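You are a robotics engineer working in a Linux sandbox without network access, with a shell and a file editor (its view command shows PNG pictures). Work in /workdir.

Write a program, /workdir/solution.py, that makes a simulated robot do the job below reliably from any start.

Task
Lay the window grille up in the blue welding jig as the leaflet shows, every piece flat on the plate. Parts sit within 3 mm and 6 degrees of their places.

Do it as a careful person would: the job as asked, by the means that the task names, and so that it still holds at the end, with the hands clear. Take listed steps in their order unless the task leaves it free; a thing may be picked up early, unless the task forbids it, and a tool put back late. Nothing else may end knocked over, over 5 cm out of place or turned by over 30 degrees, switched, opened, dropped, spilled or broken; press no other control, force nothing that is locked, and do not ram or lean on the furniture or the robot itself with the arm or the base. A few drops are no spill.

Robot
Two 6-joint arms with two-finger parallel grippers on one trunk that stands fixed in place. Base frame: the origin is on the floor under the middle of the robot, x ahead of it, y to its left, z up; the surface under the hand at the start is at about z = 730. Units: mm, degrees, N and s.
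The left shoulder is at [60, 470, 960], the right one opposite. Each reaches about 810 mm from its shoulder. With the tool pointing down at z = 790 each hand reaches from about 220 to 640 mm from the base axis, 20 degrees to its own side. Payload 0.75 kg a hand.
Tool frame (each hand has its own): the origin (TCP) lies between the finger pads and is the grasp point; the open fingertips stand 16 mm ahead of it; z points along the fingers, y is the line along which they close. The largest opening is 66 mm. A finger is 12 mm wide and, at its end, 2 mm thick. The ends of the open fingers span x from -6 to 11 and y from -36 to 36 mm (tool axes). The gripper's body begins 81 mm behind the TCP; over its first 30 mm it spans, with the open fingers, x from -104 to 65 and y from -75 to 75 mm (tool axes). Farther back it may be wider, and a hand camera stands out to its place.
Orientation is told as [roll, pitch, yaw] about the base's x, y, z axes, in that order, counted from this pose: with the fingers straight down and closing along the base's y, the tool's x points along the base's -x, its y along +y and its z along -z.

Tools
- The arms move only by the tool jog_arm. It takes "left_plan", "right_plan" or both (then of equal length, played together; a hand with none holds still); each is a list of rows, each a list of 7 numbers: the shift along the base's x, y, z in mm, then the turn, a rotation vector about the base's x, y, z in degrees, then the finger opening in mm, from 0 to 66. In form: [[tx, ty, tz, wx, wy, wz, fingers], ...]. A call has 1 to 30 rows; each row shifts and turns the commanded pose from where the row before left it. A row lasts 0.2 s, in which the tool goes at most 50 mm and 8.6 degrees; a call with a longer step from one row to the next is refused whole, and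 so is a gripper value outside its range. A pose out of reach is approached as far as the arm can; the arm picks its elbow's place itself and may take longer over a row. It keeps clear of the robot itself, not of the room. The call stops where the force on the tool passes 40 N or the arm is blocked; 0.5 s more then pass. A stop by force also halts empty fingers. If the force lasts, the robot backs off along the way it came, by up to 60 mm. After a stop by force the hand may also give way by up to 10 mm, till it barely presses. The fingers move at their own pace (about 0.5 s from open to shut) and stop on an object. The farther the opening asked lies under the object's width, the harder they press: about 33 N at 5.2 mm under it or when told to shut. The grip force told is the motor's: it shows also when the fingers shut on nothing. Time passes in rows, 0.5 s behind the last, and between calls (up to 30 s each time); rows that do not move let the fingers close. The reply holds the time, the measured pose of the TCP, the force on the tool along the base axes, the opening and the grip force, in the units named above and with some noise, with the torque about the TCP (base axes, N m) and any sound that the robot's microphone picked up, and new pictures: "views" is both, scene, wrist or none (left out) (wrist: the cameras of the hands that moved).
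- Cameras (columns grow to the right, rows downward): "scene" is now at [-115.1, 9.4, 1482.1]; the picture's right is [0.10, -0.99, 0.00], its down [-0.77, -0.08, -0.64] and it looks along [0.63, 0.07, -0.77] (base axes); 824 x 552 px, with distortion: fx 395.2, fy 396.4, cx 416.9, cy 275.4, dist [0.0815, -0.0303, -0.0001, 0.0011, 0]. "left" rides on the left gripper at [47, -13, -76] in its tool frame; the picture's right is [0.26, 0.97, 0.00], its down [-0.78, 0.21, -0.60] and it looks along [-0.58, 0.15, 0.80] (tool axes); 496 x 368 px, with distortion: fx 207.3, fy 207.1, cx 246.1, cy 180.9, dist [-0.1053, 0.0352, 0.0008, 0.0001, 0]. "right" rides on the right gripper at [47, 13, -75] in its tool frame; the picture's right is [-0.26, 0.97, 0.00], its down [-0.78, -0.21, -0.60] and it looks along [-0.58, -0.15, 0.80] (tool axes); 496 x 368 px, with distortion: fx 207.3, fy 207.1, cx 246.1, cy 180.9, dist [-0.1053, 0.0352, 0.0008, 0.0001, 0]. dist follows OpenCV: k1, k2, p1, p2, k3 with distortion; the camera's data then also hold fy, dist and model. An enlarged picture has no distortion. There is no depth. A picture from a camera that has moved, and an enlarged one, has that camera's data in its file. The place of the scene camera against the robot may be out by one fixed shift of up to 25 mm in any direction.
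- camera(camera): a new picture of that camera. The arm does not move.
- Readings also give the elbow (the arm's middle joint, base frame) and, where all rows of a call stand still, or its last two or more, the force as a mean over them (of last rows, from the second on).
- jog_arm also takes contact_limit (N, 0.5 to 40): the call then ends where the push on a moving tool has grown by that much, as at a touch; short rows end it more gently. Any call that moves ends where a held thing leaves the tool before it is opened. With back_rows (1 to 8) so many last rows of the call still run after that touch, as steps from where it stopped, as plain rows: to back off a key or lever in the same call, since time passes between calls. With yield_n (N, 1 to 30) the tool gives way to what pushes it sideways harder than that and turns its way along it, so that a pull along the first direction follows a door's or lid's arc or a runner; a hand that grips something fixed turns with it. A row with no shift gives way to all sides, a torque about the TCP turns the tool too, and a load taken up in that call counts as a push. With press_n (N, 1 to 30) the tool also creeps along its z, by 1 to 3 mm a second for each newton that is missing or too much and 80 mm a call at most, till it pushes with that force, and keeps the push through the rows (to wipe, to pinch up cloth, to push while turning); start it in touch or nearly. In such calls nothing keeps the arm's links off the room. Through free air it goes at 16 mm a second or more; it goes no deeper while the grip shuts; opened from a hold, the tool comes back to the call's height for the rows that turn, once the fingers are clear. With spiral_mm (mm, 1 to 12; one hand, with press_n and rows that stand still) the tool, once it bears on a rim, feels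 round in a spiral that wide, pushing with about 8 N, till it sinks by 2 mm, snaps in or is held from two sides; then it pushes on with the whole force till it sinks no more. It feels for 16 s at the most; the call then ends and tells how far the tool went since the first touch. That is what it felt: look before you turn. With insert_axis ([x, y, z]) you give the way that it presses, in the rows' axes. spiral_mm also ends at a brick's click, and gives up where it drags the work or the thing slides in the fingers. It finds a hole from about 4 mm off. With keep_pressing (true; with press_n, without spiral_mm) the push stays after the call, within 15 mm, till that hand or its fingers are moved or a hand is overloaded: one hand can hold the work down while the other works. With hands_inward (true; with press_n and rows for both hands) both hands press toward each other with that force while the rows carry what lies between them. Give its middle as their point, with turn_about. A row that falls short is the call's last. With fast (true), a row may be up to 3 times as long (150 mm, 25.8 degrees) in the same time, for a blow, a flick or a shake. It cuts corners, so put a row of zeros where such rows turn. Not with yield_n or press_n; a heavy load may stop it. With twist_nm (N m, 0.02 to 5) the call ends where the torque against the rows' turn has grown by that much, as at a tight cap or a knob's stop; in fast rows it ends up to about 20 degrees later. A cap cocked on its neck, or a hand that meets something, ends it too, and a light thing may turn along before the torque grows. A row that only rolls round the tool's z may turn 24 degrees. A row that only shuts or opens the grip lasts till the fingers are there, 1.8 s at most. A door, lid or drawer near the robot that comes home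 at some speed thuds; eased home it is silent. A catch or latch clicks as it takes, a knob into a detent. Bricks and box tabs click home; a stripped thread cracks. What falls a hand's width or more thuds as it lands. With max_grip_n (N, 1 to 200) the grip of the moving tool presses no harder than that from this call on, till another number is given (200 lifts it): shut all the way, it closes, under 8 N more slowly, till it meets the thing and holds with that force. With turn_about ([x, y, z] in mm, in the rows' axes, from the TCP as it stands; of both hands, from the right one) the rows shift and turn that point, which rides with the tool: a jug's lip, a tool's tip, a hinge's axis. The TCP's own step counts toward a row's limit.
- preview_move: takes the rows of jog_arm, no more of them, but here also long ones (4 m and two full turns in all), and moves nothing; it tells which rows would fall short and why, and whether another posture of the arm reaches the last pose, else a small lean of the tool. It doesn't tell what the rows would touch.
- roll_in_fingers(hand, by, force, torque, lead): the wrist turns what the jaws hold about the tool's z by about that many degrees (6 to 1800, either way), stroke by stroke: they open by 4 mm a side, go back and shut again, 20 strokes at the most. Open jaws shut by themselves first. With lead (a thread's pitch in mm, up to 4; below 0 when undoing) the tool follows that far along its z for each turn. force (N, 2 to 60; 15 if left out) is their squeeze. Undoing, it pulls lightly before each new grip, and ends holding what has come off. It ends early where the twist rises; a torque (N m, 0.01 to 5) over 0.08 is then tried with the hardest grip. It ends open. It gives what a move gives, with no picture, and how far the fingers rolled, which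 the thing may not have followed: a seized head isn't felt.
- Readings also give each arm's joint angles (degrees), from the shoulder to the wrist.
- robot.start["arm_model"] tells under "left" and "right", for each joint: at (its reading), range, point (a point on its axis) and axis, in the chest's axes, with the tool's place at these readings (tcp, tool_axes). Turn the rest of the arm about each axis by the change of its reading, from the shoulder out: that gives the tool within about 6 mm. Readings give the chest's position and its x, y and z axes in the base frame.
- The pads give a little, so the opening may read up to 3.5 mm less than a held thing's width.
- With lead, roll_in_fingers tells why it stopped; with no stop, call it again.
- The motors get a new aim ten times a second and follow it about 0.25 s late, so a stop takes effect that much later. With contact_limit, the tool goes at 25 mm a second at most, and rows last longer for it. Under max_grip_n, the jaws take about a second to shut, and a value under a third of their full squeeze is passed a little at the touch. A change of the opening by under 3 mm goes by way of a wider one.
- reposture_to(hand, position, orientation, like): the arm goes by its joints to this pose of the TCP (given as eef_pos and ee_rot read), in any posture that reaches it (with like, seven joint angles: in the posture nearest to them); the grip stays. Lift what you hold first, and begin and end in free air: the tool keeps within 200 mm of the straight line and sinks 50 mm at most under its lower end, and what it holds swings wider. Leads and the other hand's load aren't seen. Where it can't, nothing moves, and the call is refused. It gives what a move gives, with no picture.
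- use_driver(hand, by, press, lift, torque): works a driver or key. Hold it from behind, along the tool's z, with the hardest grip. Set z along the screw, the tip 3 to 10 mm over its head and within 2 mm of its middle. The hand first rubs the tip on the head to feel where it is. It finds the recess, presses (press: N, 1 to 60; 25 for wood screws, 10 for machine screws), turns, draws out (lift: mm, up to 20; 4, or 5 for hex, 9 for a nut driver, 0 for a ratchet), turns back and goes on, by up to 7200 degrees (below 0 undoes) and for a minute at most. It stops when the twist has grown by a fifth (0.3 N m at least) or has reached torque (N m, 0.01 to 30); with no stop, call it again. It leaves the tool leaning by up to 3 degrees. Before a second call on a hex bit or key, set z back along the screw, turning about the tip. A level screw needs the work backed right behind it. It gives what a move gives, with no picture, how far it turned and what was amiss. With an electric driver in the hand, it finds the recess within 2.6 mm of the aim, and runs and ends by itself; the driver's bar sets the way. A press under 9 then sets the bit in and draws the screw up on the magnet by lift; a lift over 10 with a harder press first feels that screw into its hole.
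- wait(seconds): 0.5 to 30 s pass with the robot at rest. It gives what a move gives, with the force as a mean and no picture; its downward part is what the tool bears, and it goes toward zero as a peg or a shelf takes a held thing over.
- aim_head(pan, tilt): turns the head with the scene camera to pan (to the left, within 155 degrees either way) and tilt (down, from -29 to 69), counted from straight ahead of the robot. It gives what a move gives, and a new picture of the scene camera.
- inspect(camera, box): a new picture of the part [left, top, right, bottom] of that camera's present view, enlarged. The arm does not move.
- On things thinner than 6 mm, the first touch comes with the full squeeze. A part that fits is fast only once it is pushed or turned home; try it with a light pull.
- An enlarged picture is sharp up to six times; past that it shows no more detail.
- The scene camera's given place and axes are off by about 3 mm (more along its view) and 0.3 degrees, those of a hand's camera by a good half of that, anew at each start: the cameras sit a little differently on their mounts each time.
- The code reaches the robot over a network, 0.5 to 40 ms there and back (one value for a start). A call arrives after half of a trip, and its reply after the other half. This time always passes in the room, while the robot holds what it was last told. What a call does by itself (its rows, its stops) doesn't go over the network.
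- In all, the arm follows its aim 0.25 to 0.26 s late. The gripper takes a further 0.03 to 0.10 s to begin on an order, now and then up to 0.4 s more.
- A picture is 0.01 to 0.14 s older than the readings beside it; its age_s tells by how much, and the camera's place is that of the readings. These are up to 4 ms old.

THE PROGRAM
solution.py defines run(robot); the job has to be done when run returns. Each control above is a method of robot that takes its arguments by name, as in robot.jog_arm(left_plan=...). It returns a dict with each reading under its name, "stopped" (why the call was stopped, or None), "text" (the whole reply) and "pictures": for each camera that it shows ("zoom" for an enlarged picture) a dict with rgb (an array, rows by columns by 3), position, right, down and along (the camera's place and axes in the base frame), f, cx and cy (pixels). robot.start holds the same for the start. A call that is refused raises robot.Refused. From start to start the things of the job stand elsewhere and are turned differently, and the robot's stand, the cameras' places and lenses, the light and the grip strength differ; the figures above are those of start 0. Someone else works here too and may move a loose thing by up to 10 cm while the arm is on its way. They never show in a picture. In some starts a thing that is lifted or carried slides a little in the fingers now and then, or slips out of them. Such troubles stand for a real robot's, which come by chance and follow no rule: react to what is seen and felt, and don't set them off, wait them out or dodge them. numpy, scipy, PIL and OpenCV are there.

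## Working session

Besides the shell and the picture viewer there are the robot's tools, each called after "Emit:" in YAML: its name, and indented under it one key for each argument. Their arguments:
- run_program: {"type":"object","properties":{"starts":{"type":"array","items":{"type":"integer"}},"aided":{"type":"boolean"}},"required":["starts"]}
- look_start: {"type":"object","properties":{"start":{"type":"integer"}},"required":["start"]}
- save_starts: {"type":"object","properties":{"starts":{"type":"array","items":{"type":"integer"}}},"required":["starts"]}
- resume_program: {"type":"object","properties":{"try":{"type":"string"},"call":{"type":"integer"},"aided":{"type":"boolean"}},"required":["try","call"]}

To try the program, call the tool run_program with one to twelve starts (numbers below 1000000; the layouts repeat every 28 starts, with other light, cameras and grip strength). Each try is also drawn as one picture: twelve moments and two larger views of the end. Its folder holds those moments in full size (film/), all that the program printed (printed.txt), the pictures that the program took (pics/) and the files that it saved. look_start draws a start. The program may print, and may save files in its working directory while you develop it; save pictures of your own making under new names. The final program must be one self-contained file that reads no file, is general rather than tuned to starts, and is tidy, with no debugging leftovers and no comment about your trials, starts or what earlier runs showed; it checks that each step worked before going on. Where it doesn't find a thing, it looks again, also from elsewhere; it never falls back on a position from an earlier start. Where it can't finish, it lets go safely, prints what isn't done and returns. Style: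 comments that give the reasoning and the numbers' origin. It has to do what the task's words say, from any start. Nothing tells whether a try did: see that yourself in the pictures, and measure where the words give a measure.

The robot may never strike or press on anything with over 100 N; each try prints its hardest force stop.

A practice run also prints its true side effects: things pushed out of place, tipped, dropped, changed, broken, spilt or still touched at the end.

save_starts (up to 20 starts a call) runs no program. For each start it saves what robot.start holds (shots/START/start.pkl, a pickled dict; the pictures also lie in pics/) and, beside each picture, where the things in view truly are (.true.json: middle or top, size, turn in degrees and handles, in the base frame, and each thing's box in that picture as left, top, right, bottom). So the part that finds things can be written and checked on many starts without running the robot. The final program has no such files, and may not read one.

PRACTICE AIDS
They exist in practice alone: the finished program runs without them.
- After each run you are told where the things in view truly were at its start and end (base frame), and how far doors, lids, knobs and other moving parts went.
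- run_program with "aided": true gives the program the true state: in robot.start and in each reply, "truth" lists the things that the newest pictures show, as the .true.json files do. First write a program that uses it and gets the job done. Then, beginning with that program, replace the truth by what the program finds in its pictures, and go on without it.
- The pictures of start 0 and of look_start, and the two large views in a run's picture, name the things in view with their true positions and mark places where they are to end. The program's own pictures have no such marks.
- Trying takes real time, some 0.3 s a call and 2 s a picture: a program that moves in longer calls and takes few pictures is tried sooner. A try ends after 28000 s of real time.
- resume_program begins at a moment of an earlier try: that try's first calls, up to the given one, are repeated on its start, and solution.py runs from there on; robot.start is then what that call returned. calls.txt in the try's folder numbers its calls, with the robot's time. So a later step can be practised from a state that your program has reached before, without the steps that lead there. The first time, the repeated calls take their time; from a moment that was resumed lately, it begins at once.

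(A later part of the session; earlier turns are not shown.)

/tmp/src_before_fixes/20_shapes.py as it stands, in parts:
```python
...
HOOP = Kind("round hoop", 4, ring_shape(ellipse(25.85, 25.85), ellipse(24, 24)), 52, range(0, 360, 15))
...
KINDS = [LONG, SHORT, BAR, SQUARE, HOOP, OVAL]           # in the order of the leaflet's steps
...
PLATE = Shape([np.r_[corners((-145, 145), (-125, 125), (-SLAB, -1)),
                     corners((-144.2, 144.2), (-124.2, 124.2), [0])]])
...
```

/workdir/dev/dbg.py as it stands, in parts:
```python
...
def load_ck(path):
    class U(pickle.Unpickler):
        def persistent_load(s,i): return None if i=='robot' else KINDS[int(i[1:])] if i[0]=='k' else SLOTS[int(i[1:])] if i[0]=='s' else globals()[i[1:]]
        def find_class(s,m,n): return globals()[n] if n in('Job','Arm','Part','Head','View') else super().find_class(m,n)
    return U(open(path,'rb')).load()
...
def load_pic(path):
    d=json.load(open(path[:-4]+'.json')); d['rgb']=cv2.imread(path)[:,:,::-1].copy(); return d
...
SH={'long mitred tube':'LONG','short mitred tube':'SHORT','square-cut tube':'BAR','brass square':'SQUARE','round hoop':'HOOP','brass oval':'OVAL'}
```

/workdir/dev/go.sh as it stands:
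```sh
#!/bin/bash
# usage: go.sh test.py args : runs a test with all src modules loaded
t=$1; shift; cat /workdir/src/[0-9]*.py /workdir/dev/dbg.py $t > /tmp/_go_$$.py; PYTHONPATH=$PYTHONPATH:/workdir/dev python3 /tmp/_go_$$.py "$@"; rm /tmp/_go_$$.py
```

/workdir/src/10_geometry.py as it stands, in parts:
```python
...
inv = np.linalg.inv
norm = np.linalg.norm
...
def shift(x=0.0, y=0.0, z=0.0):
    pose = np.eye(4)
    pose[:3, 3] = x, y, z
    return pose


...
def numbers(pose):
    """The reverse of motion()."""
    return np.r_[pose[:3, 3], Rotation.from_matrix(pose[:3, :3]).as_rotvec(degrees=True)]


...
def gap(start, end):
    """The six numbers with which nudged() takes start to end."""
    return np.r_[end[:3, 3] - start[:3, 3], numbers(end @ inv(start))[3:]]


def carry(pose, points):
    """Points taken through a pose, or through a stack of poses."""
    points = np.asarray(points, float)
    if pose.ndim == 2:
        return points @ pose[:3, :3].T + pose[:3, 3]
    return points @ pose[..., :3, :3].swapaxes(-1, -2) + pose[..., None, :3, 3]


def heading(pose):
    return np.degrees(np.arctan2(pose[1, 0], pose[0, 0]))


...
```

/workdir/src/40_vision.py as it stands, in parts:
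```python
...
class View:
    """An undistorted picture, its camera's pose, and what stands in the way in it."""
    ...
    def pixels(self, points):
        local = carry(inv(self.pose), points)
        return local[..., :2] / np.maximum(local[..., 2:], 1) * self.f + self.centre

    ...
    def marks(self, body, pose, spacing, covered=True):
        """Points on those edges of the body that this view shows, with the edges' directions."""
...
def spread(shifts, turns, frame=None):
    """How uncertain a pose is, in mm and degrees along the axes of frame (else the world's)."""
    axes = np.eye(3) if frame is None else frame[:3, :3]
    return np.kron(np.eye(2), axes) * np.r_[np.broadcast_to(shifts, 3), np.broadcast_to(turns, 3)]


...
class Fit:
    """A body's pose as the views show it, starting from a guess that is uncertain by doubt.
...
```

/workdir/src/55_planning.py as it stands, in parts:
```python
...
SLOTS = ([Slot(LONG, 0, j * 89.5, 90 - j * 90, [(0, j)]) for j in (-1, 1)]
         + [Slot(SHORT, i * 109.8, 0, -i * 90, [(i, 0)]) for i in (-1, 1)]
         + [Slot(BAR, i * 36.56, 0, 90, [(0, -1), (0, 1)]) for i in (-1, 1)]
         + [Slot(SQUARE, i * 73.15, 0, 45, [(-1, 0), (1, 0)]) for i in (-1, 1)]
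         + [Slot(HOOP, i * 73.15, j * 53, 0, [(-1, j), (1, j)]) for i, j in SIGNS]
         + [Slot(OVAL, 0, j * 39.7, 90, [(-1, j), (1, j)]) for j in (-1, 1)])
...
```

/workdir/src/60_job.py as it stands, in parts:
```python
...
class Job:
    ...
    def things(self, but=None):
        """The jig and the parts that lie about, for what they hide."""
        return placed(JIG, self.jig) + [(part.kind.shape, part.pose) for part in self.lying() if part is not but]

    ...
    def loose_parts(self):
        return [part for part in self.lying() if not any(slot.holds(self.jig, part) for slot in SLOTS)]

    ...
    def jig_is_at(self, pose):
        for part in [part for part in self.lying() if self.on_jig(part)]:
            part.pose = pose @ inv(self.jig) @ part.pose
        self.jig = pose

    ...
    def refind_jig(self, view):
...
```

```bash
cd /workdir; cat dev/dbg.py | head -40; cat > dev/t9.py <<'EOF'
import pickle, io, json, sys
from PIL import Image
np.set_printoptions(suppress=True,precision=2,linewidth=200)
def load(path):
    class U(pickle.Unpickler):
        def persistent_load(s,i): return None if i=='robot' else KINDS[int(i[1:])] if i[0]=='k' else SLOTS[int(i[1:])] if i[0]=='s' else globals()[i[1:]]
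    return U(open(path,'rb')).load()
def pic(path):
    d=json.load(open(path.replace('.png','.json'))); d['rgb']=np.array(Image.open(path).convert('RGB')); return d
j=load('runs/027_start92/ck573.pkl')
for p in j.parts: print(p.kind.name, numbers(inv(j.jig)@p.pose), p.sure,p.judged)
v=View(pic('runs/027_start92/pics/658_zoom.png'),j.head.pose)
j.refind_jig(v)
ims=v.rgb[:,:,::-1].copy(); k=2; im=cv2.resize(ims,None,fx=k,fy=k,interpolation=cv2.INTER_CUBIC)
for p in j.parts:
    if p in j.loose_parts(): continue
    v.cover=j.things(but=p)
    out=[]
    for _ in range(4):
        f=Fit(p.kind.body,p.pose,spread((1.5, 1.5, 0.3), (0.1, 0.1, 1.5)),[v]); out.append(f.support)
    print(p.kind.name,np.array(out),f.seen,gap(p.pose,f.pose)[:3])
    if p.kind is HOOP:
        q,t=v.marks(f.body,f.pose,2.5)
        for u in (v.pixels(carry(f.pose,q))+.5)*k-.5: cv2.circle(im,(int(u[0]*8),int(u[1]*8)),9,(0,0,255),-1,cv2.LINE_AA,3)
cv2.imwrite('/tmp/a.png',im[150:950,450:1300])
EOF
dev/go.sh dev/t9.py
```

```text
import json,pickle,time,sys,glob,os
from scipy.optimize import least_squares
np.set_printoptions(suppress=True,precision=2,linewidth=200,floatmode='fixed',sign=' ')
def overlay(view,items,scale=1,im=None):
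    if im is None: im=cv2.resize(view.rgb[:,:,::-1],None,fx=scale,fy=scale,interpolation=cv2.INTER_CUBIC)
    for body,pose,col in items:
        p,t=view.marks(body,pose,2.0)
        if len(p)==0: continue
        for u in (view.pixels(carry(pose,p))+.5)*scale-.5: cv2.circle(im,(int(round(u[0]*8)),int(round(u[1]*8))),6,col,-1,cv2.LINE_AA,3)
    return im
def truth(s):
    return json.load(open(f'/workdir/shots/{s%28}/pics/000_scene.true.json'))['things']
class Fake: pass
def fake_world(s):
    rb=Fake(); rb.start=pickle.load(open(f'/workdir/shots/{s}/start.pkl','rb'))
    arms=[Arm(rb,sd) for sd in('left','right')]
    tr=truth(s); T=lambda t:shift(*t['centre'])@turn(z=t['yaw'])
    jig=T([t for t in tr if t['name']=='welding jig'][0])
    b=[t for t in tr if t['name']=='white job board']; board=shift(563,b[0]['centre'][1] if b else 10,742)@turn(z=90)
    parts=[Part(k,T(t)) for t in tr for k in KINDS if k.name==t['name']]
    return arms,jig,board,parts
import io
def load_ck(path):
    class U(pickle.Unpickler):
        def persistent_load(s,i): return None if i=='robot' else KINDS[int(i[1:])] if i[0]=='k' else SLOTS[int(i[1:])] if i[0]=='s' else globals()[i[1:]]
        def find_class(s,m,n): return globals()[n] if n in('Job','Arm','Part','Head','View') else super().find_class(m,n)
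    return U(open(path,'rb')).load()
def load_f(path):
    L=pickle.load(open(path,'rb')); return [View(d,d['pose']) for d in L[:-3]],L[-3],L[-2],L[-1]
def load_pic(path):
    d=json.load(open(path[:-4]+'.json')); d['rgb']=cv2.imread(path)[:,:,::-1].copy(); return d
def survey_view(folder):
    P=stitched([load_pic(f) for f in sorted(glob.glob(folder+'/pics/*_zoom.png'))[:6]]); return View(P,given_pose(P))
SH={'long mitred tube':'LONG','short mitred tube':'SHORT','square-cut tube':'BAR','brass square':'SQUARE','round hoop':'HOOP','brass oval':'OVAL'}
brass oval [-149.22  298.71   -1.58    0.87    0.20  138.52] True False
long mitred tube [   1.22  -89.16    9.87    0.05    0.27 -179.76] True True
long mitred tube [ 0.70 89.43  9.93  0.06  0.05 -0.06] True True
short mitred tube [109.70  -0.01   9.81   0.18  -0.08 -90.19] True True
short mitred tube [-109.31    0.01    9.74   -0.03   -0.07   89.87] True True
square-cut tube [36.27  0.23  9.66 -0.11  0.08 90.03] True True
square-cut tube [-36.34   0.24   9.65  -0.19  -0.04  89.84] True True
brass square [72.87 -0.04  9.96  0.09  0.10 45.19] True True
brass square [-72.23   1.36  10.10  -0.04   0.11  44.11] True True
round hoop [73.68 53.36 10.13 -0.03  0.02 -0.28] True True
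round hoop [-73.15  53.16  10.23   0.08  -0.01   0.05] True True
round hoop [ 72.88 -53.21  10.16   0.03   0.04  -0.12] True True
round hoop [-71.66 -52.29  10.82  -0.81   0.72   0.30] True True
brass oval [ -0.66 -37.94   9.63   2.68   2.00  89.11] True True
long mitred tube [ 0.72  0.72  0.72  0.72] 440.0 [ 0.06  0.18 -0.00]
long mitred tube [ 0.72  0.72  0.72  0.72] 427.5 [ 0.22  0.01  0.01]
short mitred tube [ 0.76  0.75  0.76  0.75] 465.0 [-0.43  0.00  0.01]
short mitred tube [ 0.80  0.80  0.80  0.80] 437.5 [ 0.15 -0.46  0.03]
square-cut tube [ 0.83  0.82  0.83  0.83] 377.5 [-0.52 -0.22  0.03]
square-cut tube [ 0.80  0.80  0.80  0.80] 387.5 [ 0.66  0.51  0.04]
brass square [ 0.71  0.72  0.71  0.72] 282.7330896800019 [-1.64 -0.49  0.01]
brass square [ 0.64  0.63  0.63  0.64] 274.8793927444463 [ 0.23  0.20  0.04]
round hoop [ 0.58  0.56  0.55  0.57] 292.56650742255533 [-1.81  0.23 -0.08]
round hoop [ 0.52  0.53  0.53  0.53] 286.4072125294489 [-1.53  0.18 -0.03]
round hoop [ 0.48  0.48  0.39  0.48] 289.4868599760021 [-2.37 -0.89 -0.09]
round hoop [ 0.61  0.60  0.61  0.61] 354.1594563536196 [ 0.12  1.11  0.08]
brass oval [ 0.59  0.58  0.58  0.58] 425.67917454034057 [-0.02  1.12  0.03]
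```

View /tmp/a.png

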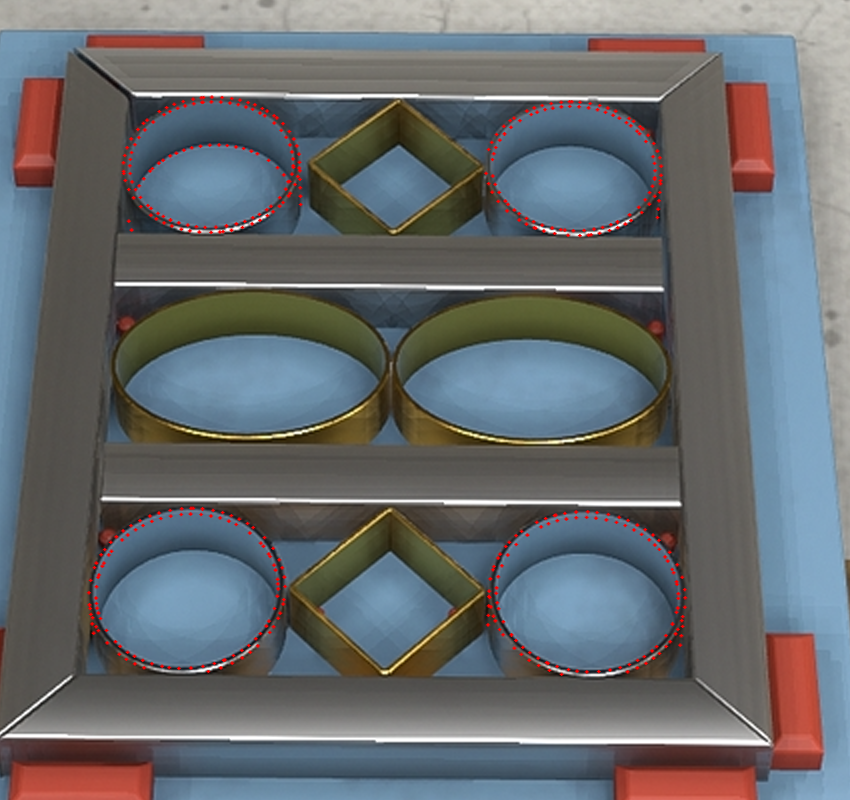

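```bash
cd /workdir; sed -n 1,155p src/20_shapes.py
```

```text
# ----------------------------------------------------------------------------------------------
# Shapes. The sizes were measured in enlarged pictures of the parts, the jig and the gripper.
# ----------------------------------------------------------------------------------------------

class Shape:
    """A rigid thing: convex solids that hide what lies behind them, and edges that may show.

    An edge is its two ends and the normals of the two faces that meet in it.
    """

    def __init__(self, solids, edges=None, creases=True):
        hulls = [ConvexHull(points) for points in solids]
        self.solids = [hull.points[hull.vertices] for hull in hulls]
        self.points = np.concatenate(self.solids)
        self.radius = norm(self.points, axis=1).max()
        faces = [np.unique(hull.equations.round(5), axis=0) for hull in hulls]
        most = max(map(len, faces))
        self.planes = np.array([np.resize(face, (most, 4)) for face in faces])
        if edges is None:
            edges = [[*hull.points[np.delete(hull.simplices[i], k)], *hull.equations[[i, j], :3]]
                     for hull in hulls for i, others in enumerate(hull.neighbors)
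                     for k, j in enumerate(others) if i < j]
        edges = np.array(edges, float)
        bend = np.degrees(np.arccos(np.clip((edges[:, 2] * edges[:, 3]).sum(1), -1, 1)))
        self.edges, bend = edges[bend > 1], bend[bend > 1]
        # How surely an edge shows where it is no outline: a chamfer's often does not, a facet's never.
        self.sharp = creases * np.select([bend > 50, bend > 40], [1, 0.35])

    def hides(self, points, eye, margin):
        """Which points (in the shape's own frame) cannot be seen from the eye, or each from its own."""
        rays = unit(eye - points)
        near = np.flatnonzero(norm(np.cross(points, rays), axis=1) < self.radius + 2)
        hidden = np.zeros(len(points), bool)
        at_point, at_eye = (np.moveaxis(self.planes[..., :3] @ ends.T, -1, 0) + self.planes[..., 3] - margin
                            for ends in (points[near], eye[near] if eye.ndim > 1 else eye[None]))
        cross = at_point / (at_point - at_eye + 1e-12)
        enter = np.where(at_point > 0, np.where(at_eye > 0, 2, cross), 0).max(-1)
        leave = np.where(at_eye > 0, cross, 1).min(-1)
        hidden[near] = (enter < leave).any(-1)
        return hidden


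def tube_shape(length, mitred):
    """Along x; a mitred tube has its long side at +y. Its round edges look like chamfers of 1.25 mm."""
    def ends(section):
        reach = np.outer(length / 2 - mitred * (10 - section[:, 1]), [1, 0, 0])
        return section - reach, section + reach

    solids = [np.concatenate(ends(np.r_[corners([0], (-10, 10), (-8.75, 8.75)), corners([0], (-8.75, 8.75), (-10, 10))]))]
    # The bore's edges at the ends keep the outline from being mistaken for them.
    mouths = [[mouth[i - 1], mouth[i], unit(np.array([sign, -mitred, 0])), -unit((mouth[i - 1] + mouth[i]) * [0, 1, 1])]
              for sign, mouth in zip((-1, 1), ends(np.c_[np.zeros(4), square(8.5)])) for i in range(4)]
    return Shape(solids, np.r_[Shape(solids).edges, mouths])


def ring_shape(outer, inner):
    """A strip 20 mm high between two anticlockwise outlines."""
    up, solids, edges = np.array([0, 0, 1.0]), [], []
    loops = [np.c_[outline, np.zeros(len(outline))] for outline in (outer, inner)]
    for i in range(len(outer)):
        solids.append([loop[k] + up * z for loop in loops for k in (i - 1, i) for z in (-10, 10)])
        for loop, out in zip(loops, (1, -1)):
            before, a, b = loop[i - 2], loop[i - 1], loop[i]
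            wall = out * unit(np.cross(b - a, up))
            edges += [[a + up * z, b + up * z, wall, np.sign(z) * up] for z in (-10, 10)]
            edges.append([a - up * 10, a + up * 10, wall, out * unit(np.cross(a - before, up))])
    return Shape(solids, edges)


def ellipse(a, b, count=40):
    angles = np.arange(count) * 2 * np.pi / count
    return np.c_[a * np.cos(angles), b * np.sin(angles)]


def square(half):
    return np.array([[1, 1], [-1, 1], [-1, -1], [1, -1]]) * half


def box_shape(x, y, z):
    return Shape([corners(x, y, z)])


def pin_shape(radius, height):
    rings = [(1, 0), (1, height - radius), (0.8, height - 0.4 * radius), (0.35, height - 0.06 * radius)]
    return Shape([np.concatenate([np.c_[ellipse(radius * k, radius * k, 10), np.full(10, z)]
                                  for k, z in rings])])


class Kind:
    """A sort of part. Its frame is in its middle, with z up when it lies as it has to."""

    def __init__(self, name, count, shape, width, spins, rolls=(0, 180)):
        self.name, self.count, self.shape, self.width = name, count, shape, width
        self.is_tube = width == 20
        self.is_mitred = self.is_tube and len(spins) == 1
        self.is_round = len(spins) > 4
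        self.spins = np.array([turn(z=angle) for angle in spins])
        self.flips = np.array([turn(y=angle) if self.is_mitred else turn(x=angle) for angle in rolls])
        self.body = [(shape, np.eye(4))]

    def upright(self, pose):
        """Of the poses that look the same, the one whose z points up the most."""
        alike = pose @ self.flips
        return alike[np.argmax(alike[:, 2, 2])]


LONG = Kind("long mitred tube", 2, tube_shape(238.3, True), 20, [0])
SHORT = Kind("short mitred tube", 2, tube_shape(197.3, True), 20, [0])
BAR = Kind("square-cut tube", 2, tube_shape(157, False), 20, [0, 180], (0, 90, 180, 270))
SQUARE = Kind("brass square", 2, ring_shape(square(18.7), square(17)), 38, [0, 90, 180, 270])
HOOP = Kind("round hoop", 4, ring_shape(ellipse(25.85, 25.85), ellipse(24, 24)), 52, range(0, 360, 15))
OVAL = Kind("brass oval", 2, ring_shape(ellipse(38.85, 25.85), ellipse(37, 24)), 52, [0, 180])
KINDS = [LONG, SHORT, BAR, SQUARE, HOOP, OVAL]           # in the order of the leaflet's steps

# The jig's frame is in the middle of the plate's top, with x along its long side. Plate and job
# board are each 12 mm thick; the board's frame is in the middle of its top.
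SLAB = 12.0
SIGNS = list(itertools.product((-1, 1), (-1, 1)))
PLATE = Shape([np.r_[corners((-145, 145), (-125, 125), (-SLAB, -1)),
                     corners((-144.2, 144.2), (-124.2, 124.2), [0])]])
BLOCK = Shape([np.r_[corners((-18, 18), (-7, 7), (0, 8)), corners((-14, 14), (-3, 3), [12])]])
STOP_PIN, SQUARE_PIN = pin_shape(2.5, 8.2), pin_shape(2.0, 7.3)
BLOCK_PLACES = ([shift(i * 98.2, j * 107.05) for i, j in SIGNS]
                + [shift(i * 127.4, j * 77.9) @ turn(z=90) for i, j in SIGNS])
JIG = ([(PLATE, np.eye(4))] + [(BLOCK, place) for place in BLOCK_PLACES]
       + [(STOP_PIN, shift(i * x, j * 76.4)) for i, j in SIGNS for x in (23.6, 49.5, 96.75)]
       + [(SQUARE_PIN, shift(i * 73.1, j * 18.57)) for i, j in SIGNS])
BOARD_HALF = np.array([430.0, 200.0])
BOARD = [(box_shape((-430, 430), (-200, 200), (-SLAB, 0)), np.eye(4))]

# One finger in the tool's frame, with y counted outward from its gripping face: a pointed blade
# on a thick root. Each row is a section: its z, then its span in x and in y.
FINGER_SECTIONS = [(16, -0.7, 9.3, 0, 1.4), (-15, -11.3, 15.5, 2.9, 15), (-38, -18, 19, 5, 20),
                   (-48, -19, 29, 6, 24.5), (-81, -21, 21, 7, 25)]
FINGER_SOLIDS = {side: [np.concatenate([corners((x0, x1), (side * y0, side * y1), [z]) for z, x0, x1, y0, y1 in rows])
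                        for rows in (FINGER_SECTIONS[:2], FINGER_SECTIONS[1:3], FINGER_SECTIONS[2:])]
                 for side in (-1, 1)}
FINGERS = {side: Shape(solids) for side, solids in FINGER_SOLIDS.items()}
BLADES = {side: Shape(solids[:1], creases=False) for side, solids in FINGER_SOLIDS.items()}
TIP = np.array([4.3, 0.0, 16.0])                          # midway between the fingertips
# The rest of the hand: the fingers' rail, the bracket at -x, the camera at +x and the wrist.
PALM = Shape([corners((-32, 32), (-75, 75), (-115, -81)), corners((-104, 0), (-28, 28), (-150, -81)),
              corners((32, 65), (-26, 26), (-100, -68)), corners((-38, 38), (-38, 38), (-235, -115))])
LINK = box_shape((-30, 330), (-38, 38), (-38, 38))


def placed(body, pose):
    """A body (a list of shapes with their poses) moved as a whole."""
    return [(shape, pose @ place) for shape, place in body]


def finger_body(opening, shapes=FINGERS):
    return [(shapes[side], shift(y=side * opening / 2)) for side in (-1, 1)]
```

```bash
cd /workdir; cat > dev/t9.py <<'EOF'
import re
rows=[]
for run in sorted(glob.glob('runs/02[567]_start*')):
    cks=sorted(glob.glob(run+'/ck*.pkl'),key=lambda s:int(re.findall(r'ck(\d+)',s)[0]))
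    j=load_ck(cks[-1])
    ns=sorted(int(os.path.basename(f).split('_')[0]) for f in glob.glob(run+'/pics/*_zoom.png'))
    ends=[n for n in ns if all(n-k in ns for k in range(7)) and n+1 not in ns]
    for label,n in (('work',ends[-2]),('home',ends[-1])):
        v=View(load_pic(run+'/pics/%03d_zoom.png'%n),j.head.pose)
        if label=='home': j.jig_is_at(j.home)
        try: j.refind_jig(v)
        except Trouble: print(run,label,'nojig'); continue
        out=[]
        for low in (0,1.0):
            res={}
            for p in j.parts:
                if p in j.loose_parts(): continue
                v.cover=[(s,shift(z=-low)@P if s is PLATE else P) for s,P in j.things(but=p)]
                f=Fit(p.kind.body,p.pose,spread((1.5, 1.5, 0.3), (0.1, 0.1, 1.5)),[v])
                res.setdefault('T' if p.kind.is_tube else SH[p.kind.name][0],[]).append((f.support,norm(gap(p.pose,f.pose)[:2])))
            out.append(' '.join('%s %.2f/%.1f'%(k,min(a for a,b in r),max(b for a,b in r)) for k,r in sorted(res.items())))
        print(run[5:],label,'%4.0f'%heading(j.jig),' | '.join(out),flush=True)
EOF
dev/go.sh dev/t9.py
```

```text
025_start60 work   90 H 0.56/2.1 O 0.51/2.0 S 0.72/2.1 T 0.67/1.1 | H 0.47/1.6 O 0.52/1.0 S 0.66/2.1 T 0.67/1.4
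025_start60 home   90 H 0.55/3.2 O 0.55/1.1 S 0.69/1.8 T 0.69/0.7 | H 0.43/1.6 O 0.60/1.0 S 0.65/1.8 T 0.69/0.7
025_start61 work   90 H 0.49/1.9 O 0.53/2.6 S 0.73/1.4 T 0.66/1.6 | H 0.52/0.3 O 0.54/0.4 S 0.66/1.1 T 0.67/1.6
025_start61 home   90 H 0.50/1.9 O 0.51/1.7 S 0.69/1.2 T 0.61/1.4 | H 0.53/1.9 O 0.56/0.8 S 0.66/1.1 T 0.65/1.4
025_start71 work -180 H 0.50/2.0 O 0.55/1.8 S 0.55/0.6 T 0.67/1.7 | H 0.50/0.8 O 0.53/0.4 S 0.59/0.9 T 0.67/1.7
025_start71 home  173 H 0.51/2.2 O 0.45/0.7 S 0.53/1.0 T 0.70/1.6 | H 0.47/0.9 O 0.50/0.6 S 0.55/0.5 T 0.70/1.6
025_start75 work   90 H 0.55/1.4 O 0.53/2.3 S 0.67/1.0 T 0.65/2.3 | H 0.52/1.3 O 0.53/1.6 S 0.64/0.8 T 0.65/2.2
025_start75 home   90 H 0.50/1.9 O 0.54/2.4 S 0.57/1.0 T 0.65/2.2 | H 0.52/1.5 O 0.57/1.0 S 0.60/0.8 T 0.65/2.2
025_start77 work   90 H 0.55/1.7 O 0.52/1.7 S 0.69/1.5 T 0.66/0.9 | H 0.51/0.9 O 0.53/1.1 S 0.64/1.4 T 0.66/0.9
025_start77 home   90 H 0.57/1.8 O 0.48/0.7 S 0.61/1.2 T 0.64/1.1 | H 0.53/1.2 O 0.55/0.8 S 0.61/1.1 T 0.64/1.1
026_start58 work   90 H 0.50/1.6 O 0.51/1.4 S 0.75/1.6 T 0.64/1.7 | H 0.49/0.6 O 0.54/0.5 S 0.65/1.3 T 0.65/1.7
026_start58 home   90 H 0.55/1.4 O 0.53/1.5 S 0.68/1.5 T 0.68/1.8 | H 0.54/0.8 O 0.58/0.3 S 0.66/1.2 T 0.65/1.8
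026_start72 work   90 H 0.51/1.7 O 0.53/0.6 S 0.70/1.0 T 0.66/0.7 | H 0.53/1.4 O 0.54/0.3 S 0.68/1.0 T 0.67/0.7
026_start72 home   91 H 0.58/1.6 O 0.53/1.5 S 0.69/1.0 T 0.66/0.8 | H 0.58/1.4 O 0.55/0.6 S 0.67/1.0 T 0.66/0.8
026_start73 work   90 H 0.57/1.7 O 0.55/1.6 S 0.78/1.0 T 0.58/1.8 | H 0.54/1.3 O 0.54/1.3 S 0.75/0.9 T 0.58/1.8
026_start73 home   91 H 0.58/2.0 O 0.59/1.6 S 0.66/0.9 T 0.66/1.7 | H 0.55/1.7 O 0.57/0.4 S 0.68/0.8 T 0.66/1.7
026_start76 work   90 H 0.53/1.0 O 0.56/1.9 S 0.70/1.1 T 0.64/0.9 | H 0.50/0.9 O 0.56/0.3 S 0.70/1.2 T 0.66/0.9
026_start76 home   90 H 0.54/1.4 O 0.55/1.7 S 0.67/1.0 T 0.70/1.1 | H 0.52/1.1 O 0.56/0.6 S 0.67/1.1 T 0.70/1.5
026_start78 work   90 H 0.55/1.1 O 0.47/2.2 S 0.70/1.7 T 0.65/1.3 | H 0.56/0.9 O 0.51/0.8 S 0.70/2.0 T 0.68/1.3
026_start78 home   91 H 0.60/1.6 O 0.56/2.0 S 0.66/1.7 T 0.63/1.5 | H 0.56/1.3 O 0.59/0.4 S 0.66/1.9 T 0.63/1.3
027_start84 work   90 H 0.53/1.9 O 0.46/2.1 S 0.74/1.8 T 0.61/1.0 | H 0.53/0.7 O 0.53/0.8 S 0.66/1.8 T 0.61/1.0
027_start84 home   89 H 0.52/1.9 O 0.55/1.5 S 0.67/1.9 T 0.61/1.9 | H 0.57/1.3 O 0.57/0.8 S 0.64/1.9 T 0.61/1.9
027_start85 work   90 H 0.55/1.3 O 0.50/1.5 S 0.75/0.6 T 0.58/1.4 | H 0.59/1.2 O 0.53/0.5 S 0.72/0.6 T 0.62/1.4
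027_start85 home   90 H 0.56/1.6 O 0.58/1.6 S 0.72/0.7 T 0.59/0.6 | H 0.57/1.3 O 0.61/0.8 S 0.71/0.7 T 0.59/0.7
027_start87 work   90 H 0.49/1.0 O 0.54/1.1 S 0.64/1.9 T 0.65/1.1 | H 0.53/1.1 O 0.55/0.7 S 0.67/1.3 T 0.64/1.2
027_start87 home   90 H 0.60/1.2 O 0.54/1.0 S 0.62/1.1 T 0.63/1.5 | H 0.52/1.1 O 0.58/1.1 S 0.63/1.1 T 0.63/1.5
027_start90 work   90 H 0.54/1.9 O 0.47/1.1 S 0.67/0.6 T 0.67/0.6 | H 0.54/1.5 O 0.50/0.3 S 0.63/0.3 T 0.67/0.7
027_start90 home   90 H 0.56/1.8 O 0.49/1.0 S 0.61/0.7 T 0.68/1.8 | H 0.50/0.6 O 0.51/0.2 S 0.62/0.4 T 0.68/1.8
027_start92 work  180 H 0.53/1.6 O 0.57/1.1 S 0.62/1.7 T 0.73/0.8 | H 0.51/1.2 O 0.59/1.1 S 0.65/1.5 T 0.70/0.8
027_start92 home  178 H 0.53/1.7 O 0.55/1.2 S 0.64/1.5 T 0.73/1.1 | H 0.51/1.3 O 0.56/1.4 S 0.64/1.3 T 0.71/1.1
```

```bash
cd /workdir; for r in runs/02[567]_start*; do grep "slots \[" $r/dev.txt | sed 's/.*slots \[//; s/\]//' | awk -v r=$r '{for(i=1;i<=NF;i++){k=NF-i; if($i>m[k])m[k]=$i}} END {printf "%s: ", r; for(k=13;k>=0;k--) printf "%3d", m[k]; print ""}'; done; sed -n 1,140p src/55_planning.py
```

```text
runs/025_start60:  32 14 15 27 17 16  5  7 20 24 56 24 25 23
runs/025_start61:  31 13 30 42 17 17  5  6 15  9 24 23 15 17
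runs/025_start71:  13 19 29 27 17 21  9  9 19 17 24 24 23 23
runs/025_start75:  34 12 82 24 17 15  5  7 25 18 21 18 22 22
runs/025_start77:  32 13 22 28  8 65  5 10 16 17 18 22 17 14
runs/026_start58:  32 12 24 32 18 18  5  7 21 14 23 19 13  7
runs/026_start72:  33 12 24 34 19 15  6  7 20 17 25 20 17 11
runs/026_start73:  34 13 36 37 19 20  6  7 22 13 23 24 24 21
runs/026_start76:  33 13 24 34 14 14  6  7 21 15 22 17 16 11
runs/026_start78:  33 15 12 30 12 15  7  7 26 20 23 17 17  8
runs/027_start84:  33 14 20 28  7 24  6  7 21 20 18 22 17 19
runs/027_start85:  33 15 23 35 14 11  5  6 18  5 21 15 11  2
runs/027_start87:  34 12 24 41 17 18  5  6 16  5 23 15 12  4
runs/027_start90:  33 15 23 36 16 15  4  6 17  5 18 13 12 17
runs/027_start92:  17 17 31 29 16 19  7  7 11 14  9 11  6 58


# ----------------------------------------------------------------------------------------------
# Planning: where each part belongs, how it can be held, and what hand and arm can get at.
# ----------------------------------------------------------------------------------------------

# Choices are made by cost. An easy grasp costs about 1 and one at the edge of the reach about 5.
RELAY = 6.0                              # to put a part down on the way and take it up again
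RAKE = 3.0                               # to draw a part nearer first
HOOK = 4.0                               # the opening of fingers that rake


class Part:
    def __init__(self, kind, pose):
        self.kind, self.pose = kind, kind.upright(pose)
        self.failures = 0
        self.sure = True                     # whether it has lain untouched since it was last found
        self.judged = False                  # whether a hand's camera has measured it in the jig

    @property
    def frame(self):
        """Its frame, or for a tube on its side the one that a quarter turn sets upright."""
        frames = self.pose @ np.array([turn(x=angle) for angle in (0, 90, -90)[:3 if self.kind.is_tube else 1]])
        return frames[np.argmax(frames[:, 2, 2])]

    @property
    def on_side(self):
        """Whether it has to be turned over before it fits."""
        return tilt(self.pose) > 45

    @property
    def on_edge(self):
        """Whether it stands so that it has to be pushed over first."""
        return tilt(self.frame) > (39 if self.kind.is_tube else 60)

    def whim(self, shape):
        """Random costs, so that what has failed is not tried again in just the same way."""
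        return min(self.failures, 3) * 2 * RANDOM.random(shape)


def dipped(place, way, angle):
    """The pose tilted so that the side toward this direction is the lower one."""
    return nudged(place, np.r_[0, 0, 0, angle * np.cross([0, 0, 1], way)])


class Slot:
    """A part's place in the jig's frame, and the ways into it, each a row of poses.

    The arm is good to 1.5 mm and the slots leave 0.5 mm, so the jig itself has to guide the part.
    """

    def __init__(self, kind, x, y, yaw, sides):
        self.kind, self.place = kind, shift(x, y, 10) @ turn(z=yaw)
        self.ways = np.array([self.way(unit(np.array([*side, 0.0]))) for side in sides])
        # A part that stands no farther off the plate is past the pins' tops or the tubes' round edges.
        self.depth = 5.5 if kind.is_tube else 17
        # The direction in which the jig leaves it more play than the task does.
        self.free = self.place[:3, 0] if kind.is_mitred else np.array([0, kind is SQUARE, 0])

    def way(self, side):
        if self.kind is LONG:
            # Down over the chamfers of the blocks, which lead it in.
            steps = [(1.5, 16, 0), (1.5, 9, 0), (1.5, 1, 0)]
        elif self.kind is SHORT:
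            # Outside its place the gap between the mitres is wider. It dips into the gap there, just
            # over the blocks, and as it comes in the mitres centre it.
            steps = [(5, 24, 0), (5, 15, 0), (1.8, 13.5, 0), (1.5, 1, 0)]
        elif self.kind is BAR:
            # One end goes in first and is pushed up to the frame, so that the other end passes too.
            steps = [(-3, 19.5, 4.5), (3, 18.5, 4.5), (2.5, 14.5, 0), (0.5, 13.5, 0), (0.5, 1, 0)]
        else:
            # Likewise a ring: its low side is pushed into the corner, and it is levelled there,
            # 7.5 mm deep, where the fingers are still clear of the tubes. It drops the rest.
            steps = [(-3.5, 19.5, 12), (3.5, 18, 12), (2.5, 13, 0), (0, 12.5, 0)]
        return [shift(*(along * side + [0, 0, up])) @ dipped(self.place, side, angle) for along, up, angle in steps]

    def misfit(self, jig, pose):
        """How far a part is from its place, in mm, in degrees, and in mm that it stands off the plate."""
        local = inv(jig @ self.place) @ self.kind.upright(pose)
        turned = 0 if self.kind.is_round else min(abs(heading(local @ spin)) for spin in self.kind.spins)
        return norm(local[:2, 3]), turned, carry(local, self.kind.shape.points)[:, 2].max() - 10

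    def holds(self, jig, part):
        """The task allows 3 mm and 6 degrees; the rest is kept back for the errors of seeing."""
        return part.kind is self.kind and np.all(np.less(self.misfit(jig, part.pose), (2.5, 5, 1.8)))


# The leaflet's picture from above, with the places measured between the jig's pins and blocks.
SLOTS = ([Slot(LONG, 0, j * 89.5, 90 - j * 90, [(0, j)]) for j in (-1, 1)]
         + [Slot(SHORT, i * 109.8, 0, -i * 90, [(i, 0)]) for i in (-1, 1)]
         + [Slot(BAR, i * 36.56, 0, 90, [(0, -1), (0, 1)]) for i in (-1, 1)]
         + [Slot(SQUARE, i * 73.15, 0, 45, [(-1, 0), (1, 0)]) for i in (-1, 1)]
         + [Slot(HOOP, i * 73.15, j * 53, 0, [(-1, j), (1, j)]) for i, j in SIGNS]
         + [Slot(OVAL, 0, j * 39.7, 90, [(-1, j), (1, j)]) for j in (-1, 1)])


class Grasps:
    """The ways to hold a kind of part, as poses of the tool in the part's frame.

    Far parts need a slanting hand. A lean about the closing line leaves the part as it lies; a roll
    across it, a pinch on a ring's wall or a hold off the middle is only good for fetching it nearer.
    Only plain grasps can lay a part in the jig.
    """

    def __init__(self, kind):
        if kind.is_tube:
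            sites = [(shift(x) @ turn(z=yaw), 20, x == 0, abs(x) / 8) for x in range(-60, 61, 20) for yaw in (0, 180)]
        else:
            a, b = kind.shape.points[:, :2].max(0) - 1
            angles = np.radians(np.arange(0, 180, 22.5) if kind is OVAL else [90])
            sites = [(np.eye(4), kind.width, True, 0)] + [
                (shift(a * np.cos(t), b * np.sin(t))
                 @ turn(z=yaw + np.degrees(np.arctan2(a * np.sin(t), b * np.cos(t)))), 2, False, 4)
                for t in angles for yaw in (-90, 90)]
        table = []
        for (site, width, plain, cost), lean, roll in itertools.product(sites, range(-25, 56, 5), range(-20, 21, 5)):
            if roll and width > 20:
                continue
            sine, cosine = np.sin(np.radians(roll)), np.cos(np.radians(roll))
            corner = 5 * abs(np.sin(np.radians(lean)))             # how much lower a tip's corner is than its middle
            if roll:
                # The lower finger comes down beside the part, and then on to the floor. The upper one has
                # to pass the part's far edge by 7 mm and to reach some way down behind it. With more
                # than 20 degrees of roll the part stays gripped by its edges, and drops out.
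                low, holds = 2 + corner, []
                for room, extra in ((7, 5), (4, 7)):
                    opening = (width + room) * cosine + (20 - low) * abs(sine) + 7
                    tip = np.array([0, np.sign(roll) * (opening / 2 * cosine - width / 2 - room),
                                    low - 10 + opening / 2 * abs(sine)])
                    holds.append((tip, opening, extra + (roll / 12) ** 2))
            else:
                depths = ((13, 0), (8, 1)) if kind.is_tube else ((10, 0), (7, 2))
                holds = [(np.array([0, 0, 10 - depth]), min(width + room, OPEN), extra + more)
                         for depth, extra in depths for room, more in ((15, 0), (8, 3))]
            for tip, opening, extra in holds:
                # As the fingers shut, the part rolls till it lies flat between them.
                hand, height = turn(y=-lean) @ DOWN @ shift(*-TIP), tip[2] * cosine - tip[1] * sine
                # With the hand's camera low the view is poor, and the hand is near the bench.
                table.append((site @ shift(*tip) @ turn(x=roll) @ hand, site @ shift(z=height) @ hand, 10 - height,
                              opening, width, bool(roll), plain and not roll and lean < 50,
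```

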